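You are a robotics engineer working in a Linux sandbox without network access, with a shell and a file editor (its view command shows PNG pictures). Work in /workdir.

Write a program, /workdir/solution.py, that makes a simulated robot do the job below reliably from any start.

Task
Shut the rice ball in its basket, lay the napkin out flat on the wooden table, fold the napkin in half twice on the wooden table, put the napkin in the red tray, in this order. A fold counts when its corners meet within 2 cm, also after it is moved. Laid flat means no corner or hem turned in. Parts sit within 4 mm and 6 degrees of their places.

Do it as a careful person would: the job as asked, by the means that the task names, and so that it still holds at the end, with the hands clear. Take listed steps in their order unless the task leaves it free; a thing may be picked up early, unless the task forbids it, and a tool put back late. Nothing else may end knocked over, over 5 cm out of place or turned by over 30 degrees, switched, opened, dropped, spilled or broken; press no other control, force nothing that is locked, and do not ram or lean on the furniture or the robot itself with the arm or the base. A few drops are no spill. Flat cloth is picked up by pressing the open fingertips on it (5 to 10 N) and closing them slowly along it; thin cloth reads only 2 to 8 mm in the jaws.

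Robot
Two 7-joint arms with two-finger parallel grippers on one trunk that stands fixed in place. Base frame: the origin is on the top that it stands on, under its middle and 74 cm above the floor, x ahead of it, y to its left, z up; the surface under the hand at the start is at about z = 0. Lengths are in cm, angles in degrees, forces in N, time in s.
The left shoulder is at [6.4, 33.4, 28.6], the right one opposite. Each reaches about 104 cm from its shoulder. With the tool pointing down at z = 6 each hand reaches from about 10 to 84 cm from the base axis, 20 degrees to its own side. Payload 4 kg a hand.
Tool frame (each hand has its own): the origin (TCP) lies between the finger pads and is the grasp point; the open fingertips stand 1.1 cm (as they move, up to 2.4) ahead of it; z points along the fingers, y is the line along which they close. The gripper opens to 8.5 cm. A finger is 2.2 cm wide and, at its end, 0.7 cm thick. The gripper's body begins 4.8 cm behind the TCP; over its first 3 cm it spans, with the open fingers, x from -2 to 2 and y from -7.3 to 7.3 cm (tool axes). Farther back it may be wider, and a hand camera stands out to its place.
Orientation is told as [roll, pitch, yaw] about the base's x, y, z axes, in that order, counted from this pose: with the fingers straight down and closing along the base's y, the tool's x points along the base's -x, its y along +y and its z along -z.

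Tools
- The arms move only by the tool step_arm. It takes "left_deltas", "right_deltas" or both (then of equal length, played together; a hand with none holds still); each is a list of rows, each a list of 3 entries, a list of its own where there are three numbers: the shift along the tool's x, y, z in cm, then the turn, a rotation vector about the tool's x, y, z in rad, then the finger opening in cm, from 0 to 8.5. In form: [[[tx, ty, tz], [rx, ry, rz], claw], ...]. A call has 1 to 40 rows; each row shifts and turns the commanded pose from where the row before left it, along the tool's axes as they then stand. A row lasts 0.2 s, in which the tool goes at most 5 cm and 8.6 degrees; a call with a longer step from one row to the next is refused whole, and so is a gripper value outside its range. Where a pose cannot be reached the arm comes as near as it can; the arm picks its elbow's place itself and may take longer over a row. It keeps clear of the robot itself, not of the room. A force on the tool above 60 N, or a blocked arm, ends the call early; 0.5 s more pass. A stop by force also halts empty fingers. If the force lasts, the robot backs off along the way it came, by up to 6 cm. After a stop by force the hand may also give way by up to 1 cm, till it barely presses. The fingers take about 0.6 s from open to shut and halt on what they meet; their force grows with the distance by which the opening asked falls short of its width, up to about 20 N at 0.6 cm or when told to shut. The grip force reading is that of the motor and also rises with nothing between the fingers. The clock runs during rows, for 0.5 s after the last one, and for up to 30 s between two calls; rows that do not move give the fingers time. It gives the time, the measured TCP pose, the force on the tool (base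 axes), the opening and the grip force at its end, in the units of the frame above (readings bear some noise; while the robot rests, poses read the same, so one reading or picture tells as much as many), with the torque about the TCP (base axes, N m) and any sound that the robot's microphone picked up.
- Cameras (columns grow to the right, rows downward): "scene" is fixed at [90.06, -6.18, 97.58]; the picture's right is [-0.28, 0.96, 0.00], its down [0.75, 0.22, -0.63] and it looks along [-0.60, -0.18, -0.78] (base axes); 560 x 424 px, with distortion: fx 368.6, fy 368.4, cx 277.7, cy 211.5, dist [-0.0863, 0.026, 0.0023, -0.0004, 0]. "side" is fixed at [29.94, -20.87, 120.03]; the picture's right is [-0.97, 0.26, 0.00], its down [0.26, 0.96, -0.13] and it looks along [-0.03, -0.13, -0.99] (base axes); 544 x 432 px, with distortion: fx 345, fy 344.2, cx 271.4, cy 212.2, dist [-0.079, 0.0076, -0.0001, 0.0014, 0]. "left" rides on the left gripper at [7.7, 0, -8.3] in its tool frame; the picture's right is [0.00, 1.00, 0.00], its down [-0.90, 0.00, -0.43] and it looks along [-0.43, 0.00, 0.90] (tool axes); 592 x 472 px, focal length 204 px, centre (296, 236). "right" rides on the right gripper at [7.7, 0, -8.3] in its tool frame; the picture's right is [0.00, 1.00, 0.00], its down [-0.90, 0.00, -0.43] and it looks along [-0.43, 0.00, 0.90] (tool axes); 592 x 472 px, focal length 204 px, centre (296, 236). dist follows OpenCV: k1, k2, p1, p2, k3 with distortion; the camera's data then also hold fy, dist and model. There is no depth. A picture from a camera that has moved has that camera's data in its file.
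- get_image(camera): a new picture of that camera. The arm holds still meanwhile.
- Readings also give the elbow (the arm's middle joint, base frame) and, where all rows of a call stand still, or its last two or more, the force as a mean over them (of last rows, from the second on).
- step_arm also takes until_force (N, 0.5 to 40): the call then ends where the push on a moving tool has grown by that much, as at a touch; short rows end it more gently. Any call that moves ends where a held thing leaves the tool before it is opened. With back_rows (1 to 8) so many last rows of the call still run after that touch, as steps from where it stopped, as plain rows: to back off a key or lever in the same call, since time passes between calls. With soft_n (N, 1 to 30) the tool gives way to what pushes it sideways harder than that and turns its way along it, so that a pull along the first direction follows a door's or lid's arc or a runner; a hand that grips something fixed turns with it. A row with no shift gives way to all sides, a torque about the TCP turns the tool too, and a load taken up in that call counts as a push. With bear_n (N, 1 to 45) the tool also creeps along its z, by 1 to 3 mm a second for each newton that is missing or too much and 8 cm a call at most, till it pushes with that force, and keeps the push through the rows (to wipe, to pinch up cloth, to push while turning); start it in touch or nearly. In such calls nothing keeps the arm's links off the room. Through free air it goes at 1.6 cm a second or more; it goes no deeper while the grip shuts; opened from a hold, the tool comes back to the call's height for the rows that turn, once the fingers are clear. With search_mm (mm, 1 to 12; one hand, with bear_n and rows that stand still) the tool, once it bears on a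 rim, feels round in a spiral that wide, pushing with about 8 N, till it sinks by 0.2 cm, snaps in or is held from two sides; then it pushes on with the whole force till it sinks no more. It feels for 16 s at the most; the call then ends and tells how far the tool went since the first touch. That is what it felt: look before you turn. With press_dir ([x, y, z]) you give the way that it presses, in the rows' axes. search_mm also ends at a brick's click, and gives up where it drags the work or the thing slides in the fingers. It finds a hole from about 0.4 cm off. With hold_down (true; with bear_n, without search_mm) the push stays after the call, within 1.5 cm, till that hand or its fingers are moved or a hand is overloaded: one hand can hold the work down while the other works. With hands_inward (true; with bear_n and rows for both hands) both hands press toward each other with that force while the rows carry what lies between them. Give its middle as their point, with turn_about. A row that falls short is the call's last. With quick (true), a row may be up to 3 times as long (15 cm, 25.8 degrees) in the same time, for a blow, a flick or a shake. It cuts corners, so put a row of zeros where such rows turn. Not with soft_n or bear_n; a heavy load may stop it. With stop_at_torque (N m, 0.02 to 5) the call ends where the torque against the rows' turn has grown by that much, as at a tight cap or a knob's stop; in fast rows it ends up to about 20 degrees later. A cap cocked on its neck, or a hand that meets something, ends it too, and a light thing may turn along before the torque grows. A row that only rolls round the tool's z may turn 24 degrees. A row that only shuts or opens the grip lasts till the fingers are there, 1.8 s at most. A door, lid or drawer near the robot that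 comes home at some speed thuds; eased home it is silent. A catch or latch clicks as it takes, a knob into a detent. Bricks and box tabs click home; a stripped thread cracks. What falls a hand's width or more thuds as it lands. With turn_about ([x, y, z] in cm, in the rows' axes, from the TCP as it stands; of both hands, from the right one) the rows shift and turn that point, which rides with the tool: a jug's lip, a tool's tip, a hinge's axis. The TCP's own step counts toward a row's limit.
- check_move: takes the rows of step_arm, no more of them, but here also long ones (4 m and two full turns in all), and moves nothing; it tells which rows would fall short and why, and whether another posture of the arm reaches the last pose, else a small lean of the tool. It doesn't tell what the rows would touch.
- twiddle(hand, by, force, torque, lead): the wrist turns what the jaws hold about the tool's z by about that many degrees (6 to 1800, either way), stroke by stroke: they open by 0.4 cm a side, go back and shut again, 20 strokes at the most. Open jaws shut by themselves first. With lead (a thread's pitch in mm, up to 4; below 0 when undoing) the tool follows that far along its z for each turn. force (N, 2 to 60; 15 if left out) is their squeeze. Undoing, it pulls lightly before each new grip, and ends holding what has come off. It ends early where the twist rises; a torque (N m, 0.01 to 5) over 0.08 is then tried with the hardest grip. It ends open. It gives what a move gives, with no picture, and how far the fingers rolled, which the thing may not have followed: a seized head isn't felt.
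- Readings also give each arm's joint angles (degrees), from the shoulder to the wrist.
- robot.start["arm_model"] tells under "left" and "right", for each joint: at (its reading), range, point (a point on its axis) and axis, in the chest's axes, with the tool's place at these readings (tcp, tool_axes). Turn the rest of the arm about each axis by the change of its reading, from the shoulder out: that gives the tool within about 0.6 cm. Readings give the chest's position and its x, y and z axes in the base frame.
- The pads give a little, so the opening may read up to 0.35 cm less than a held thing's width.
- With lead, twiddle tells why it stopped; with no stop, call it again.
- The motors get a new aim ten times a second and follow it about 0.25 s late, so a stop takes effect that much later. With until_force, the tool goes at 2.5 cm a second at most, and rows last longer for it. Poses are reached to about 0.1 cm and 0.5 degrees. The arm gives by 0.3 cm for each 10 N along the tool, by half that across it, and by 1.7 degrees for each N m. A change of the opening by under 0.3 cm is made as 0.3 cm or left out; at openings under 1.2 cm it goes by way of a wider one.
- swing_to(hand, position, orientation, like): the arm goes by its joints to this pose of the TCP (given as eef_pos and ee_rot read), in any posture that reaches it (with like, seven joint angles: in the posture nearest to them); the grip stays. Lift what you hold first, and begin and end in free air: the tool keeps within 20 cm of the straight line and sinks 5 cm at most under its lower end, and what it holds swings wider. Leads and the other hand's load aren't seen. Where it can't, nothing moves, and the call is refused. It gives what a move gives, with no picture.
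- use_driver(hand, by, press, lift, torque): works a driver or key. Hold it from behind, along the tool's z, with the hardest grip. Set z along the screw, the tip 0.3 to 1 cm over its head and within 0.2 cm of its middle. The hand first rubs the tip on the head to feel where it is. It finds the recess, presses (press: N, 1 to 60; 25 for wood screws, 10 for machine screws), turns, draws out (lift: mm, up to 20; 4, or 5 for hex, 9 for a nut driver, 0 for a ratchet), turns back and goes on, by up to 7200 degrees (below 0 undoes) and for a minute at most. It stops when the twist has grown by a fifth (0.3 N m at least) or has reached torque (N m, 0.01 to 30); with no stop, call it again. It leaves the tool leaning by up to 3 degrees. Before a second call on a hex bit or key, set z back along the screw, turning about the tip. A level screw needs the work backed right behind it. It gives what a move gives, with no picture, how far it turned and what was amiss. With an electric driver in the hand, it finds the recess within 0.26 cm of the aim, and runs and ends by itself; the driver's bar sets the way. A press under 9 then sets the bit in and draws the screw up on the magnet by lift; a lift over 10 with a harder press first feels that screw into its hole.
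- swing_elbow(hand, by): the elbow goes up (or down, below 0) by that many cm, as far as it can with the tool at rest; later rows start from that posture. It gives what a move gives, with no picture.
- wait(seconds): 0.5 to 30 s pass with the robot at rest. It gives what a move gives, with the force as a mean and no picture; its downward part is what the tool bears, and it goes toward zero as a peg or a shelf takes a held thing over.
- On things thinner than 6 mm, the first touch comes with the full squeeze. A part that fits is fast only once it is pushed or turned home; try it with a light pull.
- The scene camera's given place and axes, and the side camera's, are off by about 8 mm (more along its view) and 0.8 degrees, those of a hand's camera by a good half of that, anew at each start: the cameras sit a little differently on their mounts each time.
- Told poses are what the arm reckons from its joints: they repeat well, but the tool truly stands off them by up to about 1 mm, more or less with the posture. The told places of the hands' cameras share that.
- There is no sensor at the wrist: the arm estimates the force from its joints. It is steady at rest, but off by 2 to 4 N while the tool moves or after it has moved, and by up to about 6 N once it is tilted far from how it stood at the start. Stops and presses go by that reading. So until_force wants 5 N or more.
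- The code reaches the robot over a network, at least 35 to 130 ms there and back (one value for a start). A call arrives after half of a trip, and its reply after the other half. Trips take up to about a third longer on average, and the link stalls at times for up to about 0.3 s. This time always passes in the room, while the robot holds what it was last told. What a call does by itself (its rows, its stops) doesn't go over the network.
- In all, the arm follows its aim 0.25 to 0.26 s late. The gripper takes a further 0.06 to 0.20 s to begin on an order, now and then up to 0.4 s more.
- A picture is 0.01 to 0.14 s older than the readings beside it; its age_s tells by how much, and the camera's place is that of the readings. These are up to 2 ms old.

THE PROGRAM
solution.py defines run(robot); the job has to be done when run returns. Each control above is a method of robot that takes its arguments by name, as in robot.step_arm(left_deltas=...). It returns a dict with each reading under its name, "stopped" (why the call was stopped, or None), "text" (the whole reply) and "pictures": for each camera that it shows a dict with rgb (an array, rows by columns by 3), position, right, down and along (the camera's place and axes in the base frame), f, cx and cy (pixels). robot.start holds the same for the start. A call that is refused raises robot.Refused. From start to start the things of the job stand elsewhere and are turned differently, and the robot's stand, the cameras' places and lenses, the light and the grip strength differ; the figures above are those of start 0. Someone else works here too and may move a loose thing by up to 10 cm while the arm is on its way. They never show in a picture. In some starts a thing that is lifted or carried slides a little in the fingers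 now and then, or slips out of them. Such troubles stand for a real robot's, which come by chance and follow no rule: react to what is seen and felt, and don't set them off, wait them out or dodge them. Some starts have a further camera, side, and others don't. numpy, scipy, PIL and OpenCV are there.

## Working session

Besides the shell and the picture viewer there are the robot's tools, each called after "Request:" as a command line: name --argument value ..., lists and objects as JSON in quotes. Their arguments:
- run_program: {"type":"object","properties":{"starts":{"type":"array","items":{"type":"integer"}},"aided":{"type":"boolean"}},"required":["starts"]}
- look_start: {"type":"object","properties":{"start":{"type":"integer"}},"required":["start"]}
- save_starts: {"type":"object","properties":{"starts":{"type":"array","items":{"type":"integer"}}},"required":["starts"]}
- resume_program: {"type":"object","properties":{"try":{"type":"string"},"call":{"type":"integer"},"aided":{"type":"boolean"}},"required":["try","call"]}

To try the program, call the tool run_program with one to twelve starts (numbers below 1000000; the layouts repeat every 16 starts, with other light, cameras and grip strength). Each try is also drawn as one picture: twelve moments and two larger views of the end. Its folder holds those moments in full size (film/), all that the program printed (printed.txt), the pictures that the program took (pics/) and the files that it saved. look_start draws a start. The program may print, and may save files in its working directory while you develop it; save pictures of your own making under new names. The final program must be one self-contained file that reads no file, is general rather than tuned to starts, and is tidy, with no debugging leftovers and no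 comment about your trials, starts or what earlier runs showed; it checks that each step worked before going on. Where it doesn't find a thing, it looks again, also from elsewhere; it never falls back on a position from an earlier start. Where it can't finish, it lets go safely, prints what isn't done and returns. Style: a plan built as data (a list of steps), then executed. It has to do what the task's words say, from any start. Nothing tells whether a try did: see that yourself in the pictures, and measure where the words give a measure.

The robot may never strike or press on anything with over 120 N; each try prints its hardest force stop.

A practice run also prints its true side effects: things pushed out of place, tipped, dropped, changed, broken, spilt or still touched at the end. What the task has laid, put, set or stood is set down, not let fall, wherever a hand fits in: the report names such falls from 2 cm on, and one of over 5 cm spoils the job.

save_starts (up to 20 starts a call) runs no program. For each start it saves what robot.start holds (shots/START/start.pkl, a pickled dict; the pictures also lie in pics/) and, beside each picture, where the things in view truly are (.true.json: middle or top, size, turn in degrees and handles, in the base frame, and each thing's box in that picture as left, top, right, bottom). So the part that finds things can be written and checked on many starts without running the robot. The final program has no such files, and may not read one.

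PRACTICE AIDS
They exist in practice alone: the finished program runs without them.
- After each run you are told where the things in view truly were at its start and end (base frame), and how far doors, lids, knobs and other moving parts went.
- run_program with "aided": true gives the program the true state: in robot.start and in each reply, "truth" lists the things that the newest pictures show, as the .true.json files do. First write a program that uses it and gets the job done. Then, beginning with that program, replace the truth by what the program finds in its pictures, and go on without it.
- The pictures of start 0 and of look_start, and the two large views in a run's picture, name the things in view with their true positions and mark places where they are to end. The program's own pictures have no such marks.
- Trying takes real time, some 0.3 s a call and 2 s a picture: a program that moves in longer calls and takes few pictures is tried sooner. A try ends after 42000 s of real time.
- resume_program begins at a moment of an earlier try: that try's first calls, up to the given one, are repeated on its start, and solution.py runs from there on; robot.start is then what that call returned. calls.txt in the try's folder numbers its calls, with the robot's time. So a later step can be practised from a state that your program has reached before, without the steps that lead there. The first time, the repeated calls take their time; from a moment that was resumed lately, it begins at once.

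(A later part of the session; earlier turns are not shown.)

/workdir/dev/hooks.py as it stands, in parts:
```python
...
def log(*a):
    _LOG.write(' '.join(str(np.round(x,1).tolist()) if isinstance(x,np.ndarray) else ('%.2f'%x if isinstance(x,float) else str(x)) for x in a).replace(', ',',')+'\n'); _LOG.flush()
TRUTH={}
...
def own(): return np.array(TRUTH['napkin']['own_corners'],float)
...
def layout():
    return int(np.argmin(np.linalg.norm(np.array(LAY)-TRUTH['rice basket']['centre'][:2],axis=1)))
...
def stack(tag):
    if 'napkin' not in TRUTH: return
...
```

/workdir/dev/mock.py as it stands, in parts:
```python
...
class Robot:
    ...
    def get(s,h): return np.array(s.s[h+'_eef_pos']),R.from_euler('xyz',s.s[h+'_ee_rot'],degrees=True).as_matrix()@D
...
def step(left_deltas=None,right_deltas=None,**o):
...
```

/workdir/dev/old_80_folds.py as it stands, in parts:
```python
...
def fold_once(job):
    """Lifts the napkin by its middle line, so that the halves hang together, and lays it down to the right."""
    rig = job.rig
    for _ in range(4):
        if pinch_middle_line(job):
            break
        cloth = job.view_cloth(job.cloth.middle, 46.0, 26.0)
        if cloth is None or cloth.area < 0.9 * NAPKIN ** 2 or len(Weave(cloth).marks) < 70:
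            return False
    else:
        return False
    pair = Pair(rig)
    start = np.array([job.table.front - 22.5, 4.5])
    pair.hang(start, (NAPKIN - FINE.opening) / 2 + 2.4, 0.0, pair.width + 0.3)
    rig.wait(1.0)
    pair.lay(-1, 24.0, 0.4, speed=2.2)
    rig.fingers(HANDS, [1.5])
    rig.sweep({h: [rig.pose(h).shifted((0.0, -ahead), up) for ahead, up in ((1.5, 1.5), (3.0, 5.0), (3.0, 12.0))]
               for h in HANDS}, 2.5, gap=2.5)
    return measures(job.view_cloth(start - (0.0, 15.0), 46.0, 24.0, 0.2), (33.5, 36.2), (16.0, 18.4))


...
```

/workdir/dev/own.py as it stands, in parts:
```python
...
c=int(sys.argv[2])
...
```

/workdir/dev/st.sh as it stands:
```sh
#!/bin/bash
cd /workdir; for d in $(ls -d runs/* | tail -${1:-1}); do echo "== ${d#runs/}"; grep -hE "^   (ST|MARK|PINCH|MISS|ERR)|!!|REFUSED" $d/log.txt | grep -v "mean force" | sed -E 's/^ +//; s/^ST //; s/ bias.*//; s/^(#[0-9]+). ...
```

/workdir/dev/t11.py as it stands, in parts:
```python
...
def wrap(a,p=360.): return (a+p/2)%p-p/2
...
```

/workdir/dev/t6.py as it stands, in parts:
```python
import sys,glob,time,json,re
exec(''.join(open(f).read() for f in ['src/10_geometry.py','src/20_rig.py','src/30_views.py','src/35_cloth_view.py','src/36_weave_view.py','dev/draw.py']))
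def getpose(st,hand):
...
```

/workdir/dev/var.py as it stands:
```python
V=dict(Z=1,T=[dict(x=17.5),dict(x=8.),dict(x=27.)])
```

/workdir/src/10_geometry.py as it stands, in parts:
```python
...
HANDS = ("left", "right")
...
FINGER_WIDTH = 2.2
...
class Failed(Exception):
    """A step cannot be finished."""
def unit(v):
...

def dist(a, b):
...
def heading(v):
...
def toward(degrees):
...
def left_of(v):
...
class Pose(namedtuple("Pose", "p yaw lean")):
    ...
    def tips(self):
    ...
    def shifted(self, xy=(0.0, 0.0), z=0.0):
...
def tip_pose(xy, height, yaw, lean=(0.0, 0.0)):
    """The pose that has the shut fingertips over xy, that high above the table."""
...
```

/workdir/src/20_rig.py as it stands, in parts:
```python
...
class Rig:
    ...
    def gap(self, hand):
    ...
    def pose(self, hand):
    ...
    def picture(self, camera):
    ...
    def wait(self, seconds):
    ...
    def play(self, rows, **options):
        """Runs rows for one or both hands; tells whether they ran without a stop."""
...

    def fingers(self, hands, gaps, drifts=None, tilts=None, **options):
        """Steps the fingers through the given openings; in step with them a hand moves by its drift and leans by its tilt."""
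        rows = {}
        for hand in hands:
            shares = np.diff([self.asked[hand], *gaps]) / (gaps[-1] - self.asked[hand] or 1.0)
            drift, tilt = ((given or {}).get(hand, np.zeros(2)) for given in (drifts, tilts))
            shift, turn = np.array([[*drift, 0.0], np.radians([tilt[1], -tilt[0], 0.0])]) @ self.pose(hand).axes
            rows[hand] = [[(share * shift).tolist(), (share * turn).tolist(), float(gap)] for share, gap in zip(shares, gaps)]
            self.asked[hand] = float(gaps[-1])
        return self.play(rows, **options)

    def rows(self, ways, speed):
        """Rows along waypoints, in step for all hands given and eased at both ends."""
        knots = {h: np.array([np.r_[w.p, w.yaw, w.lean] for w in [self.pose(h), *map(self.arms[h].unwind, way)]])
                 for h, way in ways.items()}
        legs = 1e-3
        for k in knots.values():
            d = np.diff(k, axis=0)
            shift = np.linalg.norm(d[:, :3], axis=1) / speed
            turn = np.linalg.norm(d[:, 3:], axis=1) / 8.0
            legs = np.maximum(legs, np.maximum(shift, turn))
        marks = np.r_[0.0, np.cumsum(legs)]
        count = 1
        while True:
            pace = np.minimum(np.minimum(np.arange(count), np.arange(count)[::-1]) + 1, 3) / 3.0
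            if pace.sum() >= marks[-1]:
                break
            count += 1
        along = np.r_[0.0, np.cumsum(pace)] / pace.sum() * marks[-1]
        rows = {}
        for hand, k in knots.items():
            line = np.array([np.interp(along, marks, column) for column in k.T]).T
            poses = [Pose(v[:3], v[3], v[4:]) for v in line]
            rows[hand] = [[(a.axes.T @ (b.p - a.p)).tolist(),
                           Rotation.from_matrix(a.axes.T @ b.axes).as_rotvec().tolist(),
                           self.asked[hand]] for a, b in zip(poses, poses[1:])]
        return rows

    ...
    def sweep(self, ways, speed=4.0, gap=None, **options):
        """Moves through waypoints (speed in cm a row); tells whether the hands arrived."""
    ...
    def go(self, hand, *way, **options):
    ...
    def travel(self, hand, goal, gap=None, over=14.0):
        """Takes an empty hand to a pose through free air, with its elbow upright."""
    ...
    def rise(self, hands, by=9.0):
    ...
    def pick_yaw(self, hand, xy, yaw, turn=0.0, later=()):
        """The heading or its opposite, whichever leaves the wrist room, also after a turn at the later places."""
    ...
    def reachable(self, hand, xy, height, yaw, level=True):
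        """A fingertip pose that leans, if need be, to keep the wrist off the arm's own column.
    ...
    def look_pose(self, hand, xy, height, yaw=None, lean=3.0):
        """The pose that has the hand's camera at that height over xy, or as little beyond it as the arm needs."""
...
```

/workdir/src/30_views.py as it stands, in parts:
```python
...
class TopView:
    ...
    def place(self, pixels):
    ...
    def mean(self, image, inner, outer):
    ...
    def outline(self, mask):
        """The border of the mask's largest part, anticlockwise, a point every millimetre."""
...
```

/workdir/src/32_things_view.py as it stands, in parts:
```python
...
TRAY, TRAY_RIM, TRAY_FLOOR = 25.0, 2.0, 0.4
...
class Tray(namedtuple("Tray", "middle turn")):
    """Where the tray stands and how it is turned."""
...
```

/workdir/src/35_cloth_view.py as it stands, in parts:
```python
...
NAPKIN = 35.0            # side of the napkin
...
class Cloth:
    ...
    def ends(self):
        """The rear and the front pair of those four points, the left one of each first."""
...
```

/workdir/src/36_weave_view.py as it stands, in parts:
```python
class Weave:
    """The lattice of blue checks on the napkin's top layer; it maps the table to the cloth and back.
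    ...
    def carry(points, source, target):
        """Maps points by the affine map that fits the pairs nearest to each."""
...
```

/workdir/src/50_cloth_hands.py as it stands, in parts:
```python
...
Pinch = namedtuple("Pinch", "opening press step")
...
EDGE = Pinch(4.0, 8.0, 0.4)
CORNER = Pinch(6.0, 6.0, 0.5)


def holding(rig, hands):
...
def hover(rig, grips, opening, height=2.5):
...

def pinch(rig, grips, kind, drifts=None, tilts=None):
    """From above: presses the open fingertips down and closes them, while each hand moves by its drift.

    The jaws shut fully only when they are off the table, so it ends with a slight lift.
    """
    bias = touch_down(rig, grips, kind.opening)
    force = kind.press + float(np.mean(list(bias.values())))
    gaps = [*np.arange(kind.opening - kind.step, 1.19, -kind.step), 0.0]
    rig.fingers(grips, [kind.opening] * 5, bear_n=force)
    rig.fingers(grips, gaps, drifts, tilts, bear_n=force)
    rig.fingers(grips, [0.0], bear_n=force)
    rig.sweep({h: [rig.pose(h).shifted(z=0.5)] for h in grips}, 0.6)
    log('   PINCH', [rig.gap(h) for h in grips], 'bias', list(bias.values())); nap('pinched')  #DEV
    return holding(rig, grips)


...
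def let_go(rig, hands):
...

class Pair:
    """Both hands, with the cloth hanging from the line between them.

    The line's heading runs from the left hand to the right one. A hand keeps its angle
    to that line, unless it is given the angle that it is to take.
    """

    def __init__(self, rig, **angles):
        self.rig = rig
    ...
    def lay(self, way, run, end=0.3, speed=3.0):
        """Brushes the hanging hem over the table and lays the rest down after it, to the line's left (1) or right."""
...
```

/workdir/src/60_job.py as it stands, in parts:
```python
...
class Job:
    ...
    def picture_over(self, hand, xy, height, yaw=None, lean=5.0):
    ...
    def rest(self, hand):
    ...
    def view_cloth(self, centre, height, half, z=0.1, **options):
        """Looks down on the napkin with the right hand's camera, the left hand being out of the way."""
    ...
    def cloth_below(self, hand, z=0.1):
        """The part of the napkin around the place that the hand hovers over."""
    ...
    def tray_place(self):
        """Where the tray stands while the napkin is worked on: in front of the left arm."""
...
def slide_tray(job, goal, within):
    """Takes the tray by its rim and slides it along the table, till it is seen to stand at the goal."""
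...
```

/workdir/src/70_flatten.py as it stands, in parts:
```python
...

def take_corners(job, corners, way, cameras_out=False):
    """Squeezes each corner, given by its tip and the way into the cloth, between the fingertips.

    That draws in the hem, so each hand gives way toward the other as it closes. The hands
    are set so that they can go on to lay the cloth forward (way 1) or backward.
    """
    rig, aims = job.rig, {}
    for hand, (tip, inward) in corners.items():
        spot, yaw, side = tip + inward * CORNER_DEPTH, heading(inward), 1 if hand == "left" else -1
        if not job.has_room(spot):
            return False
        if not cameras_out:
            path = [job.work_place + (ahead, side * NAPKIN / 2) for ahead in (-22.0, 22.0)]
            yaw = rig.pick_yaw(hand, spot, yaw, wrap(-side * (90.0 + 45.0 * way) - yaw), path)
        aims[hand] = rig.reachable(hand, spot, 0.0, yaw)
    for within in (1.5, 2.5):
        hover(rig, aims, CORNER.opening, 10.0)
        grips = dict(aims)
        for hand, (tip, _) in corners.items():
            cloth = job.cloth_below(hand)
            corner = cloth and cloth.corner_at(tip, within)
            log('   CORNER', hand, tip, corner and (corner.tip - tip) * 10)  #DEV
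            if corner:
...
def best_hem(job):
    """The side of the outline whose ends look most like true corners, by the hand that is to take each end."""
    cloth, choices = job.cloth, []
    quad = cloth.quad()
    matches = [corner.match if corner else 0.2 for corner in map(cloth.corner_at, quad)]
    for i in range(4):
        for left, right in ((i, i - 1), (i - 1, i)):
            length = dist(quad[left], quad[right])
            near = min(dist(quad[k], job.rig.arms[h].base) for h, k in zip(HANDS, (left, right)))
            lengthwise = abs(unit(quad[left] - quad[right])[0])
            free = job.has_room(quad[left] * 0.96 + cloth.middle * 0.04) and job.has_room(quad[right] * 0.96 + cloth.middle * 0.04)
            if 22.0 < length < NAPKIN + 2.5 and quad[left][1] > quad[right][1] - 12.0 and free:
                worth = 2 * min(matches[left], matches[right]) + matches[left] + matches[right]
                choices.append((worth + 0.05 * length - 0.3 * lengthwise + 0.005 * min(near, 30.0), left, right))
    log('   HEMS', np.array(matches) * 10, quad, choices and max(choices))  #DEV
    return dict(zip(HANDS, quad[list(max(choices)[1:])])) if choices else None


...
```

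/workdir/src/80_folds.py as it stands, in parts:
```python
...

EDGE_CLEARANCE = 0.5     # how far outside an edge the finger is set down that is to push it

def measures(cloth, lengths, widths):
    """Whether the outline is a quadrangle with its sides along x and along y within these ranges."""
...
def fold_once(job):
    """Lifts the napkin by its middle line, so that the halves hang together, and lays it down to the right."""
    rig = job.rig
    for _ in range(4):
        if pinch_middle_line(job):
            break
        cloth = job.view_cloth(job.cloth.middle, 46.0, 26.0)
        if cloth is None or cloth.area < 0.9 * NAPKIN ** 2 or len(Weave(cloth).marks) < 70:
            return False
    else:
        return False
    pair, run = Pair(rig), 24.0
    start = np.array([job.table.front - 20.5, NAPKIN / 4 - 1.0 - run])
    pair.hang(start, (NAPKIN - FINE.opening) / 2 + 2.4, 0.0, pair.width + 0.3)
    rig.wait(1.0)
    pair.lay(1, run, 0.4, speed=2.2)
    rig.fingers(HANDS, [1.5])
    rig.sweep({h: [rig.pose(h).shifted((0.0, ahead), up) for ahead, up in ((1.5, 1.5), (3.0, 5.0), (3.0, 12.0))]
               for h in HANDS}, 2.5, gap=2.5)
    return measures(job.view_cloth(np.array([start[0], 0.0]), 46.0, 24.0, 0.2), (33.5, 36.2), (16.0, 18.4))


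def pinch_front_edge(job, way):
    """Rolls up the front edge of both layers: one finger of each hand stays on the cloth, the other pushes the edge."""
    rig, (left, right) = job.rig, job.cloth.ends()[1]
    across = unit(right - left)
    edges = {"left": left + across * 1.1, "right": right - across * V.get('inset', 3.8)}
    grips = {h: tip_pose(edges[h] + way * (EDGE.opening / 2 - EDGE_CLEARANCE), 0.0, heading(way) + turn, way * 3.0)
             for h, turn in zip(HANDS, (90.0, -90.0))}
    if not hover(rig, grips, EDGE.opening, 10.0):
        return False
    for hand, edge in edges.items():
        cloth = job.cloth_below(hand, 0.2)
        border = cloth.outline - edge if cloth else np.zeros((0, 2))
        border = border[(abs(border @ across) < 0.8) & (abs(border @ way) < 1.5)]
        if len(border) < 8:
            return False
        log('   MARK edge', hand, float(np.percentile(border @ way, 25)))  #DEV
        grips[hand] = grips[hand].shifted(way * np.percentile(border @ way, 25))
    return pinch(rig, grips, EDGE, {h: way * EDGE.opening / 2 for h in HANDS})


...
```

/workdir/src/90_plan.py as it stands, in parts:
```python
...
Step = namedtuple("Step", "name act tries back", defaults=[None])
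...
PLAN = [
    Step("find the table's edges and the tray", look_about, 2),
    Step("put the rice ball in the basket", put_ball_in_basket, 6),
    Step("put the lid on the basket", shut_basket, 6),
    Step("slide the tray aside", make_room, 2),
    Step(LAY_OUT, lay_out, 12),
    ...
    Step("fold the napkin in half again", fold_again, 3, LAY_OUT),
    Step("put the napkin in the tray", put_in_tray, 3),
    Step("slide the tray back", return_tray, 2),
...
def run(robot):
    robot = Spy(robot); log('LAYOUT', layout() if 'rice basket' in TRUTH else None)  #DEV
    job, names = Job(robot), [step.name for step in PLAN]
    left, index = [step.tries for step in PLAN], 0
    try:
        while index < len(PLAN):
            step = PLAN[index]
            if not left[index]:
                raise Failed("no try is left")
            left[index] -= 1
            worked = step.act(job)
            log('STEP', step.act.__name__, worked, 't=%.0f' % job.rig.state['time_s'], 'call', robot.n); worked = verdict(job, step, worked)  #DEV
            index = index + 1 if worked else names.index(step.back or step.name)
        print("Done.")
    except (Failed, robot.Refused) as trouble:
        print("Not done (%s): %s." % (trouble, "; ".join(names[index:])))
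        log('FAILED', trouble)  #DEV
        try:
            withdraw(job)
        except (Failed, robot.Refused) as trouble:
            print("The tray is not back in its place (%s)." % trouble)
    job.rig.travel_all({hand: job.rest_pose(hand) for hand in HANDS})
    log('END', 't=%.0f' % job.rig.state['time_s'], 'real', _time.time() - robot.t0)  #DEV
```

```bash
cd /workdir; dev/st.sh; python3 dev/own.py v/a.png 6
```

```text
== 057_start114
MARK table 2.230 [1.0,0.0,-1798.0] [-1.6,0.3,7.7] 1.60
MARK two 2.400 [0.0,0.0,1797.0] [-0.7,-2.5,7.4] 0.40
MARK lean 0.30 z 2.340 [-0.4,0.4,6.7] [0.7,0.4,0.4]
MARK lean 1.20 z 2.310 [-0.4,0.4,7.9] [-0.4,0.1,0.4]
MARK lean 1.70 z 2.320 [-0.2,-0.2,8.3] [-0.5,0.6,0.0]
MARK lean 2.60 z 2.350 [1.0,-0.4,8.6] [-1.4,1.8,-0.1]
MARK lean 3.50 z 2.380 [-0.4,-0.1,8.0] [-1.8,-0.6,-0.5]
MARK lean 4.40 z 2.410 [-1.1,0.1,8.5] [-3.0,1.1,-0.5]
MARK {'op': 4.0,'press': 8.0,'step': 0.4,'clear': 0.5,'lean': 1.8,'tilt': 3.1,'x': 17.5} -0.21
PINCH [0.21]
MARK lean [0.4,4.7]
MARK {'op': 4.0,'press': 8.0,'step': 0.4,'clear': 0.5,'lean': 1.8,'tilt': 3.1,'x': 8.0} -0.22
PINCH [0.21]
MARK lean [0.1,4.8]
MARK {'op': 4.0,'press': 8.0,'step': 0.4,'clear': 0.5,'lean': 1.8,'tilt': 3.1,'x': 27.0} 0.01
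PINCH [0.21]
MARK lean [0.1,4.5]
```

View /workdir/v/a.png

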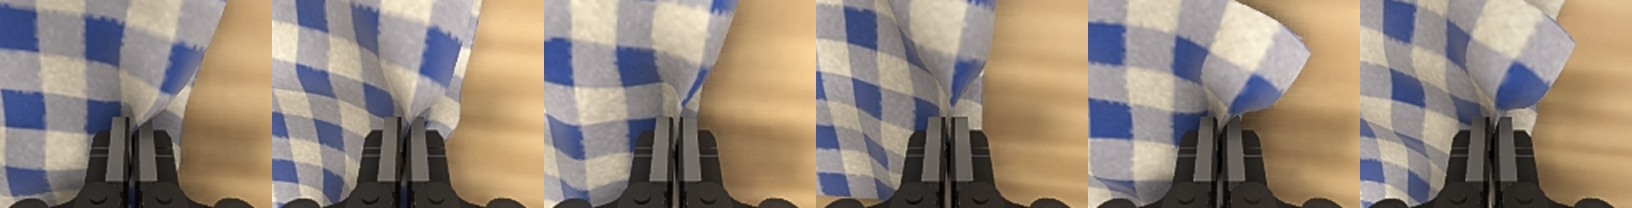

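```bash
cd /workdir
python3 - <<'E'
p='src/20_rig.py'; s=open(p).read()
old=s[s.index('    def fingers(self'):s.index('    def rows(self')]
new='''    def fingers(self, hands, gaps, drifts=None, **options):
        """Steps the fingers through the given openings; a hand with a drift moves that far in step with them."""
        rows = {}
        for hand in hands:
            shares = np.diff([self.asked[hand], *gaps]) / (gaps[-1] - self.asked[hand] or 1.0)
            shift = np.r_[(drifts or {}).get(hand, np.zeros(2)), 0.0] @ self.pose(hand).axes
            rows[hand] = [[(share * shift).tolist(), [0.0] * 3, float(gap)] for share, gap in zip(shares, gaps)]
            self.asked[hand] = float(gaps[-1])
        return self.play(rows, **options)

'''
s=s.replace(old,new); open(p,'w').write(s)
p='src/50_cloth_hands.py'; s=open(p).read()
s=s.replace('def pinch(rig, grips, kind, drifts=None, tilts=None):','def pinch(rig, grips, kind, drifts=None):').replace('rig.fingers(grips, gaps, drifts, tilts, bear_n=force)','rig.fingers(grips, gaps, drifts, bear_n=force)')
s=s.replace('CORNER = Pinch(6.0, 6.0, 0.5)\n','CORNER = Pinch(6.0, 6.0, 0.5)\nSTACK = Pinch(8.2, 6.0, 0.5)\n')
s=s.replace('''class Pair:''','''def carry(rig, stations, speed):
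    """Moves both hands as they stand; a station gives the place midway between their fingertips, and the height."""
    held = {h: rig.pose(h) for h in HANDS}
    middle = between_hands(rig)
    return rig.sweep({h: [tip_pose(at.tips[:2] + place - middle, height, at.yaw, at.lean) for place, height in stations]
                      for h, at in held.items()}, speed)


def between_hands(rig):
    return np.mean([rig.pose(h).tips[:2] for h in HANDS], axis=0)


class Pair:''')
open(p,'w').write(s)
p='src/70_flatten.py'; s=open(p).read()
s=s.replace('def take_corners(job, corners, way, cameras_out=False):','def take_corners(job, corners, way):')
s=s.replace('''        if not cameras_out:
            path = [job.work_place + (ahead, side * NAPKIN / 2) for ahead in (-22.0, 22.0)]
            yaw = rig.pick_yaw(hand, spot, yaw, wrap(-side * (90.0 + 45.0 * way) - yaw), path)
''','''        path = [job.work_place + (ahead, side * NAPKIN / 2) for ahead in (-22.0, 22.0)]
        yaw = rig.pick_yaw(hand, spot, yaw, wrap(-side * (90.0 + 45.0 * way) - yaw), path)
''')
s=s.replace('worth + 0.05 * length -','worth + 0.15 * min(length, NAPKIN - 0.5) -')
open(p,'w').write(s)
p='src/80_folds.py'; s=open(p).read()
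s=s.replace('EDGE_CLEARANCE = 0.5     # how far outside an edge the finger is set down that is to push it',
'''EDGE_CLEARANCE = 0.4     # how far outside an edge the finger is set down that is to push it
STACK_DEPTH = 2.4        # how far inside its tip a corner of the folded napkin is taken
FOLD_LINE = -4.5         # the y at which the folded napkin is to lie
TRAY_LINE = 21.0         # the y at which the tray receives it''')
s=s.replace('start = np.array([job.table.front - 20.5, NAPKIN / 4 - 1.0 - run])','start = np.array([job.table.front - 20.0, FOLD_LINE - NAPKIN / 4 + 1.0 + run])')
s=s.replace('pair.lay(1, run, 0.4, speed=2.2)','pair.lay(-1, run, 0.4, speed=2.2)').replace('shifted((0.0, ahead), up)','shifted((0.0, -ahead), up)').replace('np.array([start[0], 0.0]), 46.0','np.array([start[0], FOLD_LINE]), 46.0')
s=s[:s.index('def pinch_front_edge')]+'''def pinch_rear_edge(job, way):
    """Rolls up the rear edge at both corners: one finger of each hand stays on the cloth, the other pushes the edge."""
    rig, (left, right) = job.rig, job.cloth.ends()[0]
    across, grips = unit(right - left), {}
    edges = {"left": left + across * V.get('inset', 1.2), "right": right - across * 1.2}
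    for hand, turn in zip(HANDS, (-90.0, 90.0)):
        spot = edges[hand] + way * (EDGE.opening / 2 - EDGE_CLEARANCE)
        lean = rig.reachable(hand, spot, 0.0, heading(way) + turn).lean + way * V.get('lean', 1.2)
        grips[hand] = tip_pose(spot, 0.0, heading(way) + turn, lean)
    if not hover(rig, grips, EDGE.opening, 10.0):
        return False
    for hand, edge in edges.items():
        cloth = job.cloth_below(hand, 0.2)
        border = cloth.outline - edge if cloth else np.zeros((0, 2))
        border = border[(abs(border @ across) < 0.8) & (abs(border @ way) < 1.5)]
        if len(border) < 8:
            return False
        log('   MARK edge', hand, float(np.percentile(border @ way, 25)))  #DEV
        grips[hand] = grips[hand].shifted(way * np.percentile(border @ way, 25))
    return pinch(rig, grips, EDGE, {h: way * EDGE.opening / 2 for h in HANDS})


def fold_again(job):
    """Carries the rear edge over to the front edge; the open fingers then go on and tip the rolled edge over."""
    rig = job.rig
    rear, front = (ends.mean(0) for ends in job.cloth.ends())
    way = unit(front - rear)
    stack('strip')  #DEV
    if not pinch_rear_edge(job, way):
        return False
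    start, run = between_hands(rig), NAPKIN - 2 * (EDGE.opening - EDGE_CLEARANCE)
    carry(rig, [(start + way * run * share, height) for share, height in ((0.02, 2.0), (0.15, 5.6), (0.3, 7.0))], 2.0)
    stack('raised'); log('   SHOT raised'); rig.picture('left')  #DEV
    carry(rig, [(start + way * run * share, height) for share, height in ((0.5, 8.0), (0.85, 5.6), (1.0, 2.5), (1.0, 0.9))], 2.0)
    stack('down'); log('   SHOT down'); rig.picture('left')  #DEV
    rig.fingers(HANDS, np.linspace(1.3, 3.0, 4))
    carry(rig, [(start + way * (run + 6.0), 1.2)], 1.0)
    rig.rise(HANDS)
    stack('swept')  #DEV
    return measures(job.view_cloth(front - way * NAPKIN / 4, 30.0, 16.0, 0.3), (16.0, 18.6), (16.0, 18.6))


def squeeze_stack(job, hand, drawn):
    """Squeezes all layers at the front corner on the hand's side, which also brings their tips together.

    With drawn, the hand gives way along the front edge as it closes, so that the other corner stays in place.
    """
    rig, (left, right) = job.rig, job.cloth.ends()[1]
    back = left_of(unit(left - right))
    tip, along = (left, unit(right - left)) if hand == "left" else (right, unit(left - right))
    inward = unit(back + along)
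    grip = tip_pose(tip + inward * STACK_DEPTH, 0.0, heading(inward))
    cloth = hover(rig, {hand: grip}, STACK.opening, 10.0) and job.cloth_below(hand, 0.3)
    near = cloth.outline[np.linalg.norm(cloth.outline - tip, axis=1) < 5.0] - tip if cloth else []
    if len(near) < 40:
        return False
    offset = sum(way * np.percentile(near @ way, 12) for way in (back, along))
    log('   MARK corner', hand, offset)  #DEV
    return pinch(rig, {hand: grip.shifted(offset)}, STACK, {hand: along * drawn * (STACK_DEPTH + FINGER_WIDTH / 2) / 2 ** 0.5})


def gather_corners(job):
    job.rest("right")
    squeeze_stack(job, "left", False)
    stack('gathered')  #DEV
    let_go(job.rig, ["left"])
    stack('let go')  #DEV
    return job.view_cloth(job.cloth.middle, 30.0, 16.0, 0.3) is not None


def bring_tray(job):
    return slide_tray(job, Tray(np.array([job.tray_place[0], max(TRAY_LINE, job.cloth.outline[:, 1].max() + TRAY / 2 + 3.5)]), 0.0), 1.5)


def put_in_tray(job):
    """Lifts the folded napkin by its two front corners and lays it into the tray."""
    rig = job.rig
    job.rest("left")
    held = squeeze_stack(job, "right", True)
    at = rig.pose("right")
    if not (held and rig.go("right", tip_pose(at.tips, 0.6, at.yaw, 20.0 * toward(at.yaw - 45.0)), speed=1.5)
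            and squeeze_stack(job, "left", True)):
        let_go(rig, HANDS)
        return False
    stack('pinched')  #DEV
    way, here, run, top = toward(job.tray.turn), between_hands(rig), 21.0, 16.5
    start = job.tray.middle + way * (NAPKIN / 4 - 1.7 - run)
    carry(rig, [(here, 2.5), (here - way * 4.0, 5.0)], 2.0)
    stack('lifted'); log('   SHOT lifted'); rig.picture('left')  #DEV
    carry(rig, [(here - way * 9.0, 13.0), (here - way * 11.0, top + 1.5), (start, top + 1.5)], 3.0)
    rig.wait(1.0)
    stack('hung'); log('   SHOT hung'); rig.picture('left'); rig.picture('right'); rig.picture('scene'); log('   MARK held', [rig.gap(h) for h in HANDS])  #DEV
    path = ((2.0, top), (5.5, top - 3.2), ((run + 3.5) / 2, top / 2), (run - 1.5, 3.0), (run, TRAY_FLOOR + 0.4))
    carry(rig, [(start + way * gone, height) for gone, height in path], 2.2)
    stack('laid')  #DEV
    let_go(rig, HANDS)
    job.view_cloth(job.tray.middle, 30.0, 16.0, TRAY_FLOOR + 0.3, beside_tray=False)
    stack('tray')  #DEV
    return True
'''
open(p,'w').write(s)
p='src/90_plan.py'; s=open(p).read()
s=s.replace('''    Step("put the napkin in the tray", put_in_tray, 3),''','''    Step("gather the corners", gather_corners, 3),
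    Step("bring the tray", bring_tray, 3),
    Step("put the napkin in the tray", put_in_tray, 3),''')
s=s.replace("log('LAYOUT', layout() if 'rice basket' in TRUTH else None)","log('LAYOUT', layout() if 'rice basket' in TRUTH else None); setup()")
open(p,'w').write(s)
E
cat > dev/full.py <<'E'
def setup():
    k=layout(); V.update(lean=(0.,2.5)[k%2],gather=k//2%2); log('   MARK V',V)
    if not V['gather']: PLAN[:]=[s for s in PLAN if s.act is not gather_corners]
def truly_flat():
    c=own(); sides=[dist(c[i,:2],c[i-1,:2]) for i in range(4)]
    log('   TRUE',np.array(sides),c[:,2],TRUTH['napkin']['lies_open'])
    return TRUTH['napkin']['lies_open']>=.96 and min(sides)>33.2 and c[:,2].max()<1.8
_lies_flat=lies_flat
def lies_flat(job):
    seen=_lies_flat(job); return truly_flat() and len(Weave(job.cloth).marks)>80
def extra_views(job):
    rig=job.rig; k=own().mean(0)[:2]; job.rest('right')
    job.picture_over('left',k,17.,225.)
    for yaw in (225.,):
        rig.travel('left',rig.look_pose('left',k-toward(yaw)*9,13.,yaw,-20.)); rig.picture('left')
def verdict(job,step,worked):
    if step.act is lay_out and not worked and job.layings>=5: raise Failed('dev: enough layings')
    if step.act in (fold_again,gather_corners,put_in_tray) and job.cloth and job.cloth.area<450: extra_views(job); return True
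    return worked
E
dev/bv.sh dev/full.py ""; cat dev/mock.py | head -70; for k in 0 11 5; do python3 dev/mock.py $k 2>&1 | tail -12 | cut -c1-200; done
```

```text
"""Kinematic stand-in that only exercises code paths: mock.py start"""
import pickle,sys,json,os,copy,numpy as np,cv2
from scipy.spatial.transform import Rotation as R
n=int(sys.argv[1]); src=open('/workdir/solution.py').read()
st=pickle.load(open('/workdir/shots/%d/start.pkl'%n,'rb'))
things={t['name']:t for f in ('scene','left','right') for t in json.load(open('/workdir/shots/%d/pics/000_%s.true.json'%(n,f)))['things']}
os.makedirs('/tmp/mock',exist_ok=True); os.chdir('/tmp/mock'); os.system('rm -f /tmp/mock/*')
G={}; exec(compile(src,'solution.py','exec'),G)
D=np.diag([-1.,1,-1])
class Robot:
    class Refused(Exception): pass
    def __init__(s):
        s.s={k:v for k,v in st.items() if k!='pictures'}; s.start=dict(st,truth=list(things.values())); s.c=np.array(things['napkin']['centre'][:2]) if not os.environ.get("FLAT") else np.array([35.,-2.]); s.a=0.; s.n=0
        s.arms={h:G['Arm'](st,h) for h in ('left','right')}
    def out(s):
        s.s['time_s']+=0.5; nap=things['napkin']; c,si=np.cos(s.a),np.sin(s.a)
        nap['own_corners']=[[*(s.c+17.5*np.array([c*a-si*b,si*a+c*b])).round(1).tolist(),0.1] for a,b in ((1,1),(-1,1),(-1,-1),(1,-1))]; nap['centre']=[*s.c,0]; nap['lies_open']=1.0 if s.s['time_s']>150 else 0.5
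        return dict(copy.deepcopy(s.s),stopped=None,text='',truth=list(things.values()),pictures={})
    def put(s,h,p,M):
        s.s[h+'_eef_pos']=list(map(float,p)); s.s[h+'_ee_rot']=R.from_matrix(M@D).as_euler('xyz',degrees=True).tolist()
        a=s.arms[h]; b=a.bearing(p-M[:,2]*31); yaw=np.degrees(np.arctan2(-M[1,0],-M[0,0])); j=(yaw-b)%360-180
        if abs(j)>172: print('WRIST STOP',h,np.round(p),round(yaw),'call',s.n)
        if np.linalg.norm(p-M[:,2]*31-a.shoulder)<24.5: print('TOO NEAR',h,np.round(p),'call',s.n)
        s.s[h+'_joint angles']=[0]*6+[j*a.axes[0,2]]; s.s[h+'_elbow']=[*(a.base+0.3*((p-M[:,2]*31)[:2]-a.base)),60]
    def get(s,h): return np.array(s.s[h+'_eef_pos']),R.from_euler('xyz',s.s[h+'_ee_rot'],degrees=True).as_matrix()@D
    def step_arm(s,left_deltas=None,right_deltas=None,**o):
        s.n+=1; json.dumps([left_deltas,right_deltas,o])
        if left_deltas and right_deltas: assert len(left_deltas)==len(right_deltas)
        for h,rows in (('left',left_deltas),('right',right_deltas)):
            if not rows: continue
            assert 1<=len(rows)<=40; p,M=s.get(h)
            for t,r,g in rows:
                assert np.linalg.norm(t)<=5 and np.linalg.norm(r)<=np.radians(8.6) and 0<=g<=8.5,(t,r,g)
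                p=p+M@t; M=M@R.from_rotvec(r).as_matrix(); s.put(h,p,M)
                if h=='right' and g==0 and p[2]>40: s.c=np.array([things['wooden table']['top'][0]+19,-4])
            s.s[h+'_finger_gap']=max(g,0.2)
        if 'bear_n' in o: assert 1<=o['bear_n']<=45
        s.s['time_s']+=0.2*len(left_deltas or right_deltas); return s.out()
    def swing_to(s,hand,position,orientation,like=None):
        s.n+=1; print('swing',hand,'call',s.n); s.put(hand,np.array(position),R.from_euler('xyz',orientation,degrees=True).as_matrix()@D); s.s['time_s']+=6; return s.out()
    def swing_elbow(s,hand,by): s.n+=1; return s.out()
    def wait(s,seconds): s.n+=1; assert seconds>=.5; return s.out()
    def get_image(s,camera):
        s.n+=1; pic=dict(st['pictures'][camera])
        if camera in ('left','right'):
            p,M=s.get(camera); A=np.array([[0,1,0],[-.9026,0,-.4305],[-.4305,0,.9026]])@M.T; c=p+M@[7.7,0,-8.3]
            v,u=np.mgrid[0:472,0:592]; d=np.stack([(u-296)/204,(v-236)/204,np.ones(u.shape)],-1)@A; P=c+d*(-c[2]/np.minimum(d[...,2:],-1e-3))
            q=(P[...,:2]-s.c+17.5)/1.75; ins=((q>0)&(q<20)).all(-1); k=(q//1%2).sum(-1).astype(int)
            im=np.where(ins[...,None],np.array([[235,232,225],[185,185,200],[70,95,175]])[k],[215,175,125]).astype(np.uint8)
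            pic.update(rgb=cv2.GaussianBlur(im,(0,0),.7),position=c,right=A[0],down=A[1],along=A[2])
        return dict(s.out(),pictures={camera:pic})
r=Robot(); tb=things['wooden table']['top']; TR=[G['Tray'](np.array(things['red tray']['centre'][:2]),G['wrap'](things['red tray']['yaw'],90))]
P=lambda k:np.array(things[k]['centre'][:2])
G['find_table']=lambda p:G['Table'](tb[0]+39,tb[1]+69.5); G['mount_error']=lambda *a:np.zeros(3)
G['find_tray']=lambda p,t,c,h:TR[0]
G['find_basket']=lambda *a:P('rice basket')
G['find_ball']=lambda p,t,c,h,foot=.5:P('sticky rice ball' if foot==.5 else 'rice basket')
G['find_lid']=lambda p,t,c,h,foot=.5:P('woven lid' if foot==.5 else 'rice basket')
_step=r.step_arm; HELD=[0]
def step(left_deltas=None,right_deltas=None,**o):
    g0=r.s['left_finger_gap']; out=_step(left_deltas,right_deltas,**o); p=r.s['right_eef_pos']; q=r.s['left_eef_pos']
    if right_deltas:
        g=right_deltas[-1][2]; r.s['right_grasp_force']=9 if g<5.1 else 0
        if g==0 and np.hypot(*(p[:2]-P('woven lid')))<1: HELD[0]=1
        if g>0: HELD[0]=0
        if HELD[0]: r.s['right_finger_gap']=2.16
        if 'until_force' in o and np.hypot(*(p[:2]-P('rice basket')))<1: p[2]=11.2 if HELD[0] else 9.6; return dict(r.out(),stopped='touch')
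    if left_deltas and abs(q[2]-3.4)<.01 and not right_deltas and left_deltas[-1][2]==0:
        y=G['Rig'](type('S',(),dict(start=dict(st,**r.s)))).pose('left').yaw-180; TR[0]=G['Tray'](np.array(q[:2])+G['toward'](y+90)*12.3,G['wrap'](y,90))
    return r.out()
swing left call 9
swing left call 95
swing left call 118
swing right call 137
swing left call 161
swing left call 202
swing right call 221
Not done (no try is left): fold the napkin in half; fold the napkin in half again; bring the tray; put the napkin in the tray; slide the tray back.
done 491.90000000000026 241
swing left call 166
swing left call 171
swing left call 187
swing left call 220
swing left call 227
swing left call 232
swing left call 248
swing left call 281
swing left call 288
Not done (no try is left): fold the napkin in half; fold the napkin in half again; gather the corners; bring the tray; put the napkin in the tray; slide the tray back.
swing right call 292
done 664.9000000000007 304
swing left call 9
swing left call 97
swing left call 120
swing right call 139
swing left call 163
swing right call 182
swing left call 206
swing right call 225
Not done (no try is left): fold the napkin in half; fold the napkin in half again; bring the tray; put the napkin in the tray; slide the tray back.
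done 500.3000000000003 245
```

```bash
cd /workdir && ls && ls src dev && wc -l src/* solution.py && cat src/80_folds.py
```

```text
__pycache__
dev
mont.py
pics
runs
shots
solution.py
src
start0
summ.py
v
dev:
arm.py
build.sh
bv.sh
crop.py
draw.py
e1.py
e10.py
e11.py
e12.py
e13.py
e14.py
e15.py
e16.py
e17.py
e18.py
e19.py
e2.py
e20.py
e21.py
e22.py
e23.py
e24.py
e25.py
e26.py
e27.py
e28.py
e29.py
e3.py
e30.py
e31.py
e32.py
e4.py
e5.py
e6.py
e7.py
e8.py
e9.py
fl.sh
full.py
hooks.py
k0.py
k1.py
last.sh
lg.sh
lib2.py
mnt.py
mock.py
mounts.py
off.py
old_80_folds.py
own.py
pm.py
seq.py
side.py
st.sh
sum.sh
t1.py
t10.py
t11.py
t12.py
t13.py
t2.py
t3.py
t4.py
t5.py
t6.py
t7.py
t8.py
t9.py
var.py
vis0.py
x0.py

src:
10_geometry.py
20_rig.py
30_views.py
32_things_view.py
35_cloth_view.py
36_weave_view.py
50_cloth_hands.py
60_job.py
65_basket.py
70_flatten.py
80_folds.py
90_plan.py
    85 src/10_geometry.py
   242 src/20_rig.py
   155 src/30_views.py
   112 src/32_things_view.py
    92 src/35_cloth_view.py
    88 src/36_weave_view.py
   146 src/50_cloth_hands.py
   148 src/60_job.py
   183 src/65_basket.py
   222 src/70_flatten.py
   166 src/80_folds.py
    56 src/90_plan.py
  1789 solution.py
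  3484 total


# ---------------------------------------------------------------- folding the napkin and putting it away

EDGE_CLEARANCE = 0.4     # how far outside an edge the finger is set down that is to push it
STACK_DEPTH = 2.4        # how far inside its tip a corner of the folded napkin is taken
FOLD_LINE = -4.5         # the y at which the folded napkin is to lie
TRAY_LINE = 21.0         # the y at which the tray receives it


def measures(cloth, lengths, widths):
    """Whether the outline is a quadrangle with its sides along x and along y within these ranges."""
    if cloth is None:
        return False
    rear, front = cloth.ends()
    along, across = np.linalg.norm(front - rear, axis=1), [dist(*rear), dist(*front)]
    log('   SIDES', along, np.array(across), 'fill %.3f' % (cloth.area / np.mean(along) / np.mean(across))); mismatch('')  #DEV
    return (lengths[0] < min(along) and max(along) < lengths[1] and widths[0] < min(across) and max(across) < widths[1]
            and 0.93 < cloth.area / np.mean(along) / np.mean(across) < 1.07)


def pinch_middle_line(job):
    """Pinches up both ends of the line that is to be the crease; tells whether both pinches sit on it."""
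    rig = job.rig
    ends = Weave(job.cloth).middle_line(2.0)
    line = heading(ends[1] - ends[0])
    grips = {h: rig.reachable(h, end, 0.0, rig.pick_yaw(h, end, line)) for h, end in zip(HANDS, ends)}
    if not hover(rig, grips, FINE.opening):
        return False
    for hand in HANDS:
        at = rig.pose(hand)
        offset = crease_offset(rig.picture(hand), at, 0.0)
        log('   HOVER', hand, offset)  #DEV
        grips[hand] = at.shifted(offset).at_height(grips[hand].p[2])
    pinch(rig, grips, FINE)
    errors = [np.linalg.norm(crease_offset(rig.picture(h), rig.pose(h), 1.6)) for h in HANDS]
    log('   ERR', np.array(errors) * 10)  #DEV
    if max(errors) < 0.4 and all(EMPTY < rig.gap(h) < 0.6 for h in HANDS):
        return True
    rig.fingers(HANDS, [3.0])
    rig.rise(HANDS, 4.0)
    stroke(rig, {h: g.tips[:2] - (0.0, 12.0) for h, g in grips.items()}, np.array([0.0, -4.0]))
    return False


def fold_once(job):
    """Lifts the napkin by its middle line, so that the halves hang together, and lays it down to the right."""
    rig = job.rig
    for _ in range(4):
        if pinch_middle_line(job):
            break
        cloth = job.view_cloth(job.cloth.middle, 46.0, 26.0)
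        if cloth is None or cloth.area < 0.9 * NAPKIN ** 2 or len(Weave(cloth).marks) < 70:
            return False
    else:
        return False
    pair, run = Pair(rig), 24.0
    start = np.array([job.table.front - 20.0, FOLD_LINE - NAPKIN / 4 + 1.0 + run])
    pair.hang(start, (NAPKIN - FINE.opening) / 2 + 2.4, 0.0, pair.width + 0.3)
    rig.wait(1.0)
    pair.lay(-1, run, 0.4, speed=2.2)
    rig.fingers(HANDS, [1.5])
    rig.sweep({h: [rig.pose(h).shifted((0.0, -ahead), up) for ahead, up in ((1.5, 1.5), (3.0, 5.0), (3.0, 12.0))]
               for h in HANDS}, 2.5, gap=2.5)
    return measures(job.view_cloth(np.array([start[0], FOLD_LINE]), 46.0, 24.0, 0.2), (33.5, 36.2), (16.0, 18.4))


def pinch_rear_edge(job, way):
    """Rolls up the rear edge at both corners: one finger of each hand stays on the cloth, the other pushes the edge."""
    rig, (left, right) = job.rig, job.cloth.ends()[0]
    across, grips = unit(right - left), {}
    edges = {"left": left + across * V.get('inset', 1.2), "right": right - across * 1.2}
    for hand, turn in zip(HANDS, (-90.0, 90.0)):
        spot = edges[hand] + way * (EDGE.opening / 2 - EDGE_CLEARANCE)
        lean = rig.reachable(hand, spot, 0.0, heading(way) + turn).lean + way * V.get('lean', 1.2)
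        grips[hand] = tip_pose(spot, 0.0, heading(way) + turn, lean)
    if not hover(rig, grips, EDGE.opening, 10.0):
        return False
    for hand, edge in edges.items():
        cloth = job.cloth_below(hand, 0.2)
        border = cloth.outline - edge if cloth else np.zeros((0, 2))
        border = border[(abs(border @ across) < 0.8) & (abs(border @ way) < 1.5)]
        if len(border) < 8:
            return False
        log('   MARK edge', hand, float(np.percentile(border @ way, 25)))  #DEV
        grips[hand] = grips[hand].shifted(way * np.percentile(border @ way, 25))
    return pinch(rig, grips, EDGE, {h: way * EDGE.opening / 2 for h in HANDS})


def fold_again(job):
    """Carries the rear edge over to the front edge; the open fingers then go on and tip the rolled edge over."""
    rig = job.rig
    rear, front = (ends.mean(0) for ends in job.cloth.ends())
    way = unit(front - rear)
    stack('strip')  #DEV
    if not pinch_rear_edge(job, way):
        return False
    start, run = between_hands(rig), NAPKIN - 2 * (EDGE.opening - EDGE_CLEARANCE)
    carry(rig, [(start + way * run * share, height) for share, height in ((0.02, 2.0), (0.15, 5.6), (0.3, 7.0))], 2.0)
    stack('raised'); log('   SHOT raised'); rig.picture('left')  #DEV
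    carry(rig, [(start + way * run * share, height) for share, height in ((0.5, 8.0), (0.85, 5.6), (1.0, 2.5), (1.0, 0.9))], 2.0)
    stack('down'); log('   SHOT down'); rig.picture('left')  #DEV
    rig.fingers(HANDS, np.linspace(1.3, 3.0, 4))
    carry(rig, [(start + way * (run + 6.0), 1.2)], 1.0)
    rig.rise(HANDS)
    stack('swept')  #DEV
    return measures(job.view_cloth(front - way * NAPKIN / 4, 30.0, 16.0, 0.3), (16.0, 18.6), (16.0, 18.6))


def squeeze_stack(job, hand, drawn):
    """Squeezes all layers at the front corner on the hand's side, which also brings their tips together.

    With drawn, the hand gives way along the front edge as it closes, so that the other corner stays in place.
    """
    rig, (left, right) = job.rig, job.cloth.ends()[1]
    back = left_of(unit(left - right))
    tip, along = (left, unit(right - left)) if hand == "left" else (right, unit(left - right))
    inward = unit(back + along)
    grip = tip_pose(tip + inward * STACK_DEPTH, 0.0, heading(inward))
    cloth = hover(rig, {hand: grip}, STACK.opening, 10.0) and job.cloth_below(hand, 0.3)
    near = cloth.outline[np.linalg.norm(cloth.outline - tip, axis=1) < 5.0] - tip if cloth else []
    if len(near) < 40:
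        return False
    offset = sum(way * np.percentile(near @ way, 12) for way in (back, along))
    log('   MARK corner', hand, offset)  #DEV
    return pinch(rig, {hand: grip.shifted(offset)}, STACK, {hand: along * drawn * (STACK_DEPTH + FINGER_WIDTH / 2) / 2 ** 0.5})


def gather_corners(job):
    job.rest("right")
    squeeze_stack(job, "left", False)
    stack('gathered')  #DEV
    let_go(job.rig, ["left"])
    stack('let go')  #DEV
    return job.view_cloth(job.cloth.middle, 30.0, 16.0, 0.3) is not None


def bring_tray(job):
    return slide_tray(job, Tray(np.array([job.tray_place[0], max(TRAY_LINE, job.cloth.outline[:, 1].max() + TRAY / 2 + 3.5)]), 0.0), 1.5)


def put_in_tray(job):
    """Lifts the folded napkin by its two front corners and lays it into the tray."""
    rig = job.rig
    job.rest("left")
    held = squeeze_stack(job, "right", True)
    at = rig.pose("right")
    if not (held and rig.go("right", tip_pose(at.tips, 0.6, at.yaw, 20.0 * toward(at.yaw - 45.0)), speed=1.5)
            and squeeze_stack(job, "left", True)):
        let_go(rig, HANDS)
        return False
    stack('pinched')  #DEV
    way, here, run, top = toward(job.tray.turn), between_hands(rig), 21.0, 16.5
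    start = job.tray.middle + way * (NAPKIN / 4 - 1.7 - run)
    carry(rig, [(here, 2.5), (here - way * 4.0, 5.0)], 2.0)
    stack('lifted'); log('   SHOT lifted'); rig.picture('left')  #DEV
    carry(rig, [(here - way * 9.0, 13.0), (here - way * 11.0, top + 1.5), (start, top + 1.5)], 3.0)
    rig.wait(1.0)
    stack('hung'); log('   SHOT hung'); rig.picture('left'); rig.picture('right'); rig.picture('scene'); log('   MARK held', [rig.gap(h) for h in HANDS])  #DEV
    path = ((2.0, top), (5.5, top - 3.2), ((run + 3.5) / 2, top / 2), (run - 1.5, 3.0), (run, TRAY_FLOOR + 0.4))
    carry(rig, [(start + way * gone, height) for gone, height in path], 2.2)
    stack('laid')  #DEV
    let_go(rig, HANDS)
    job.view_cloth(job.tray.middle, 30.0, 16.0, TRAY_FLOOR + 0.3, beside_tray=False)
    stack('tray')  #DEV
    return True
```

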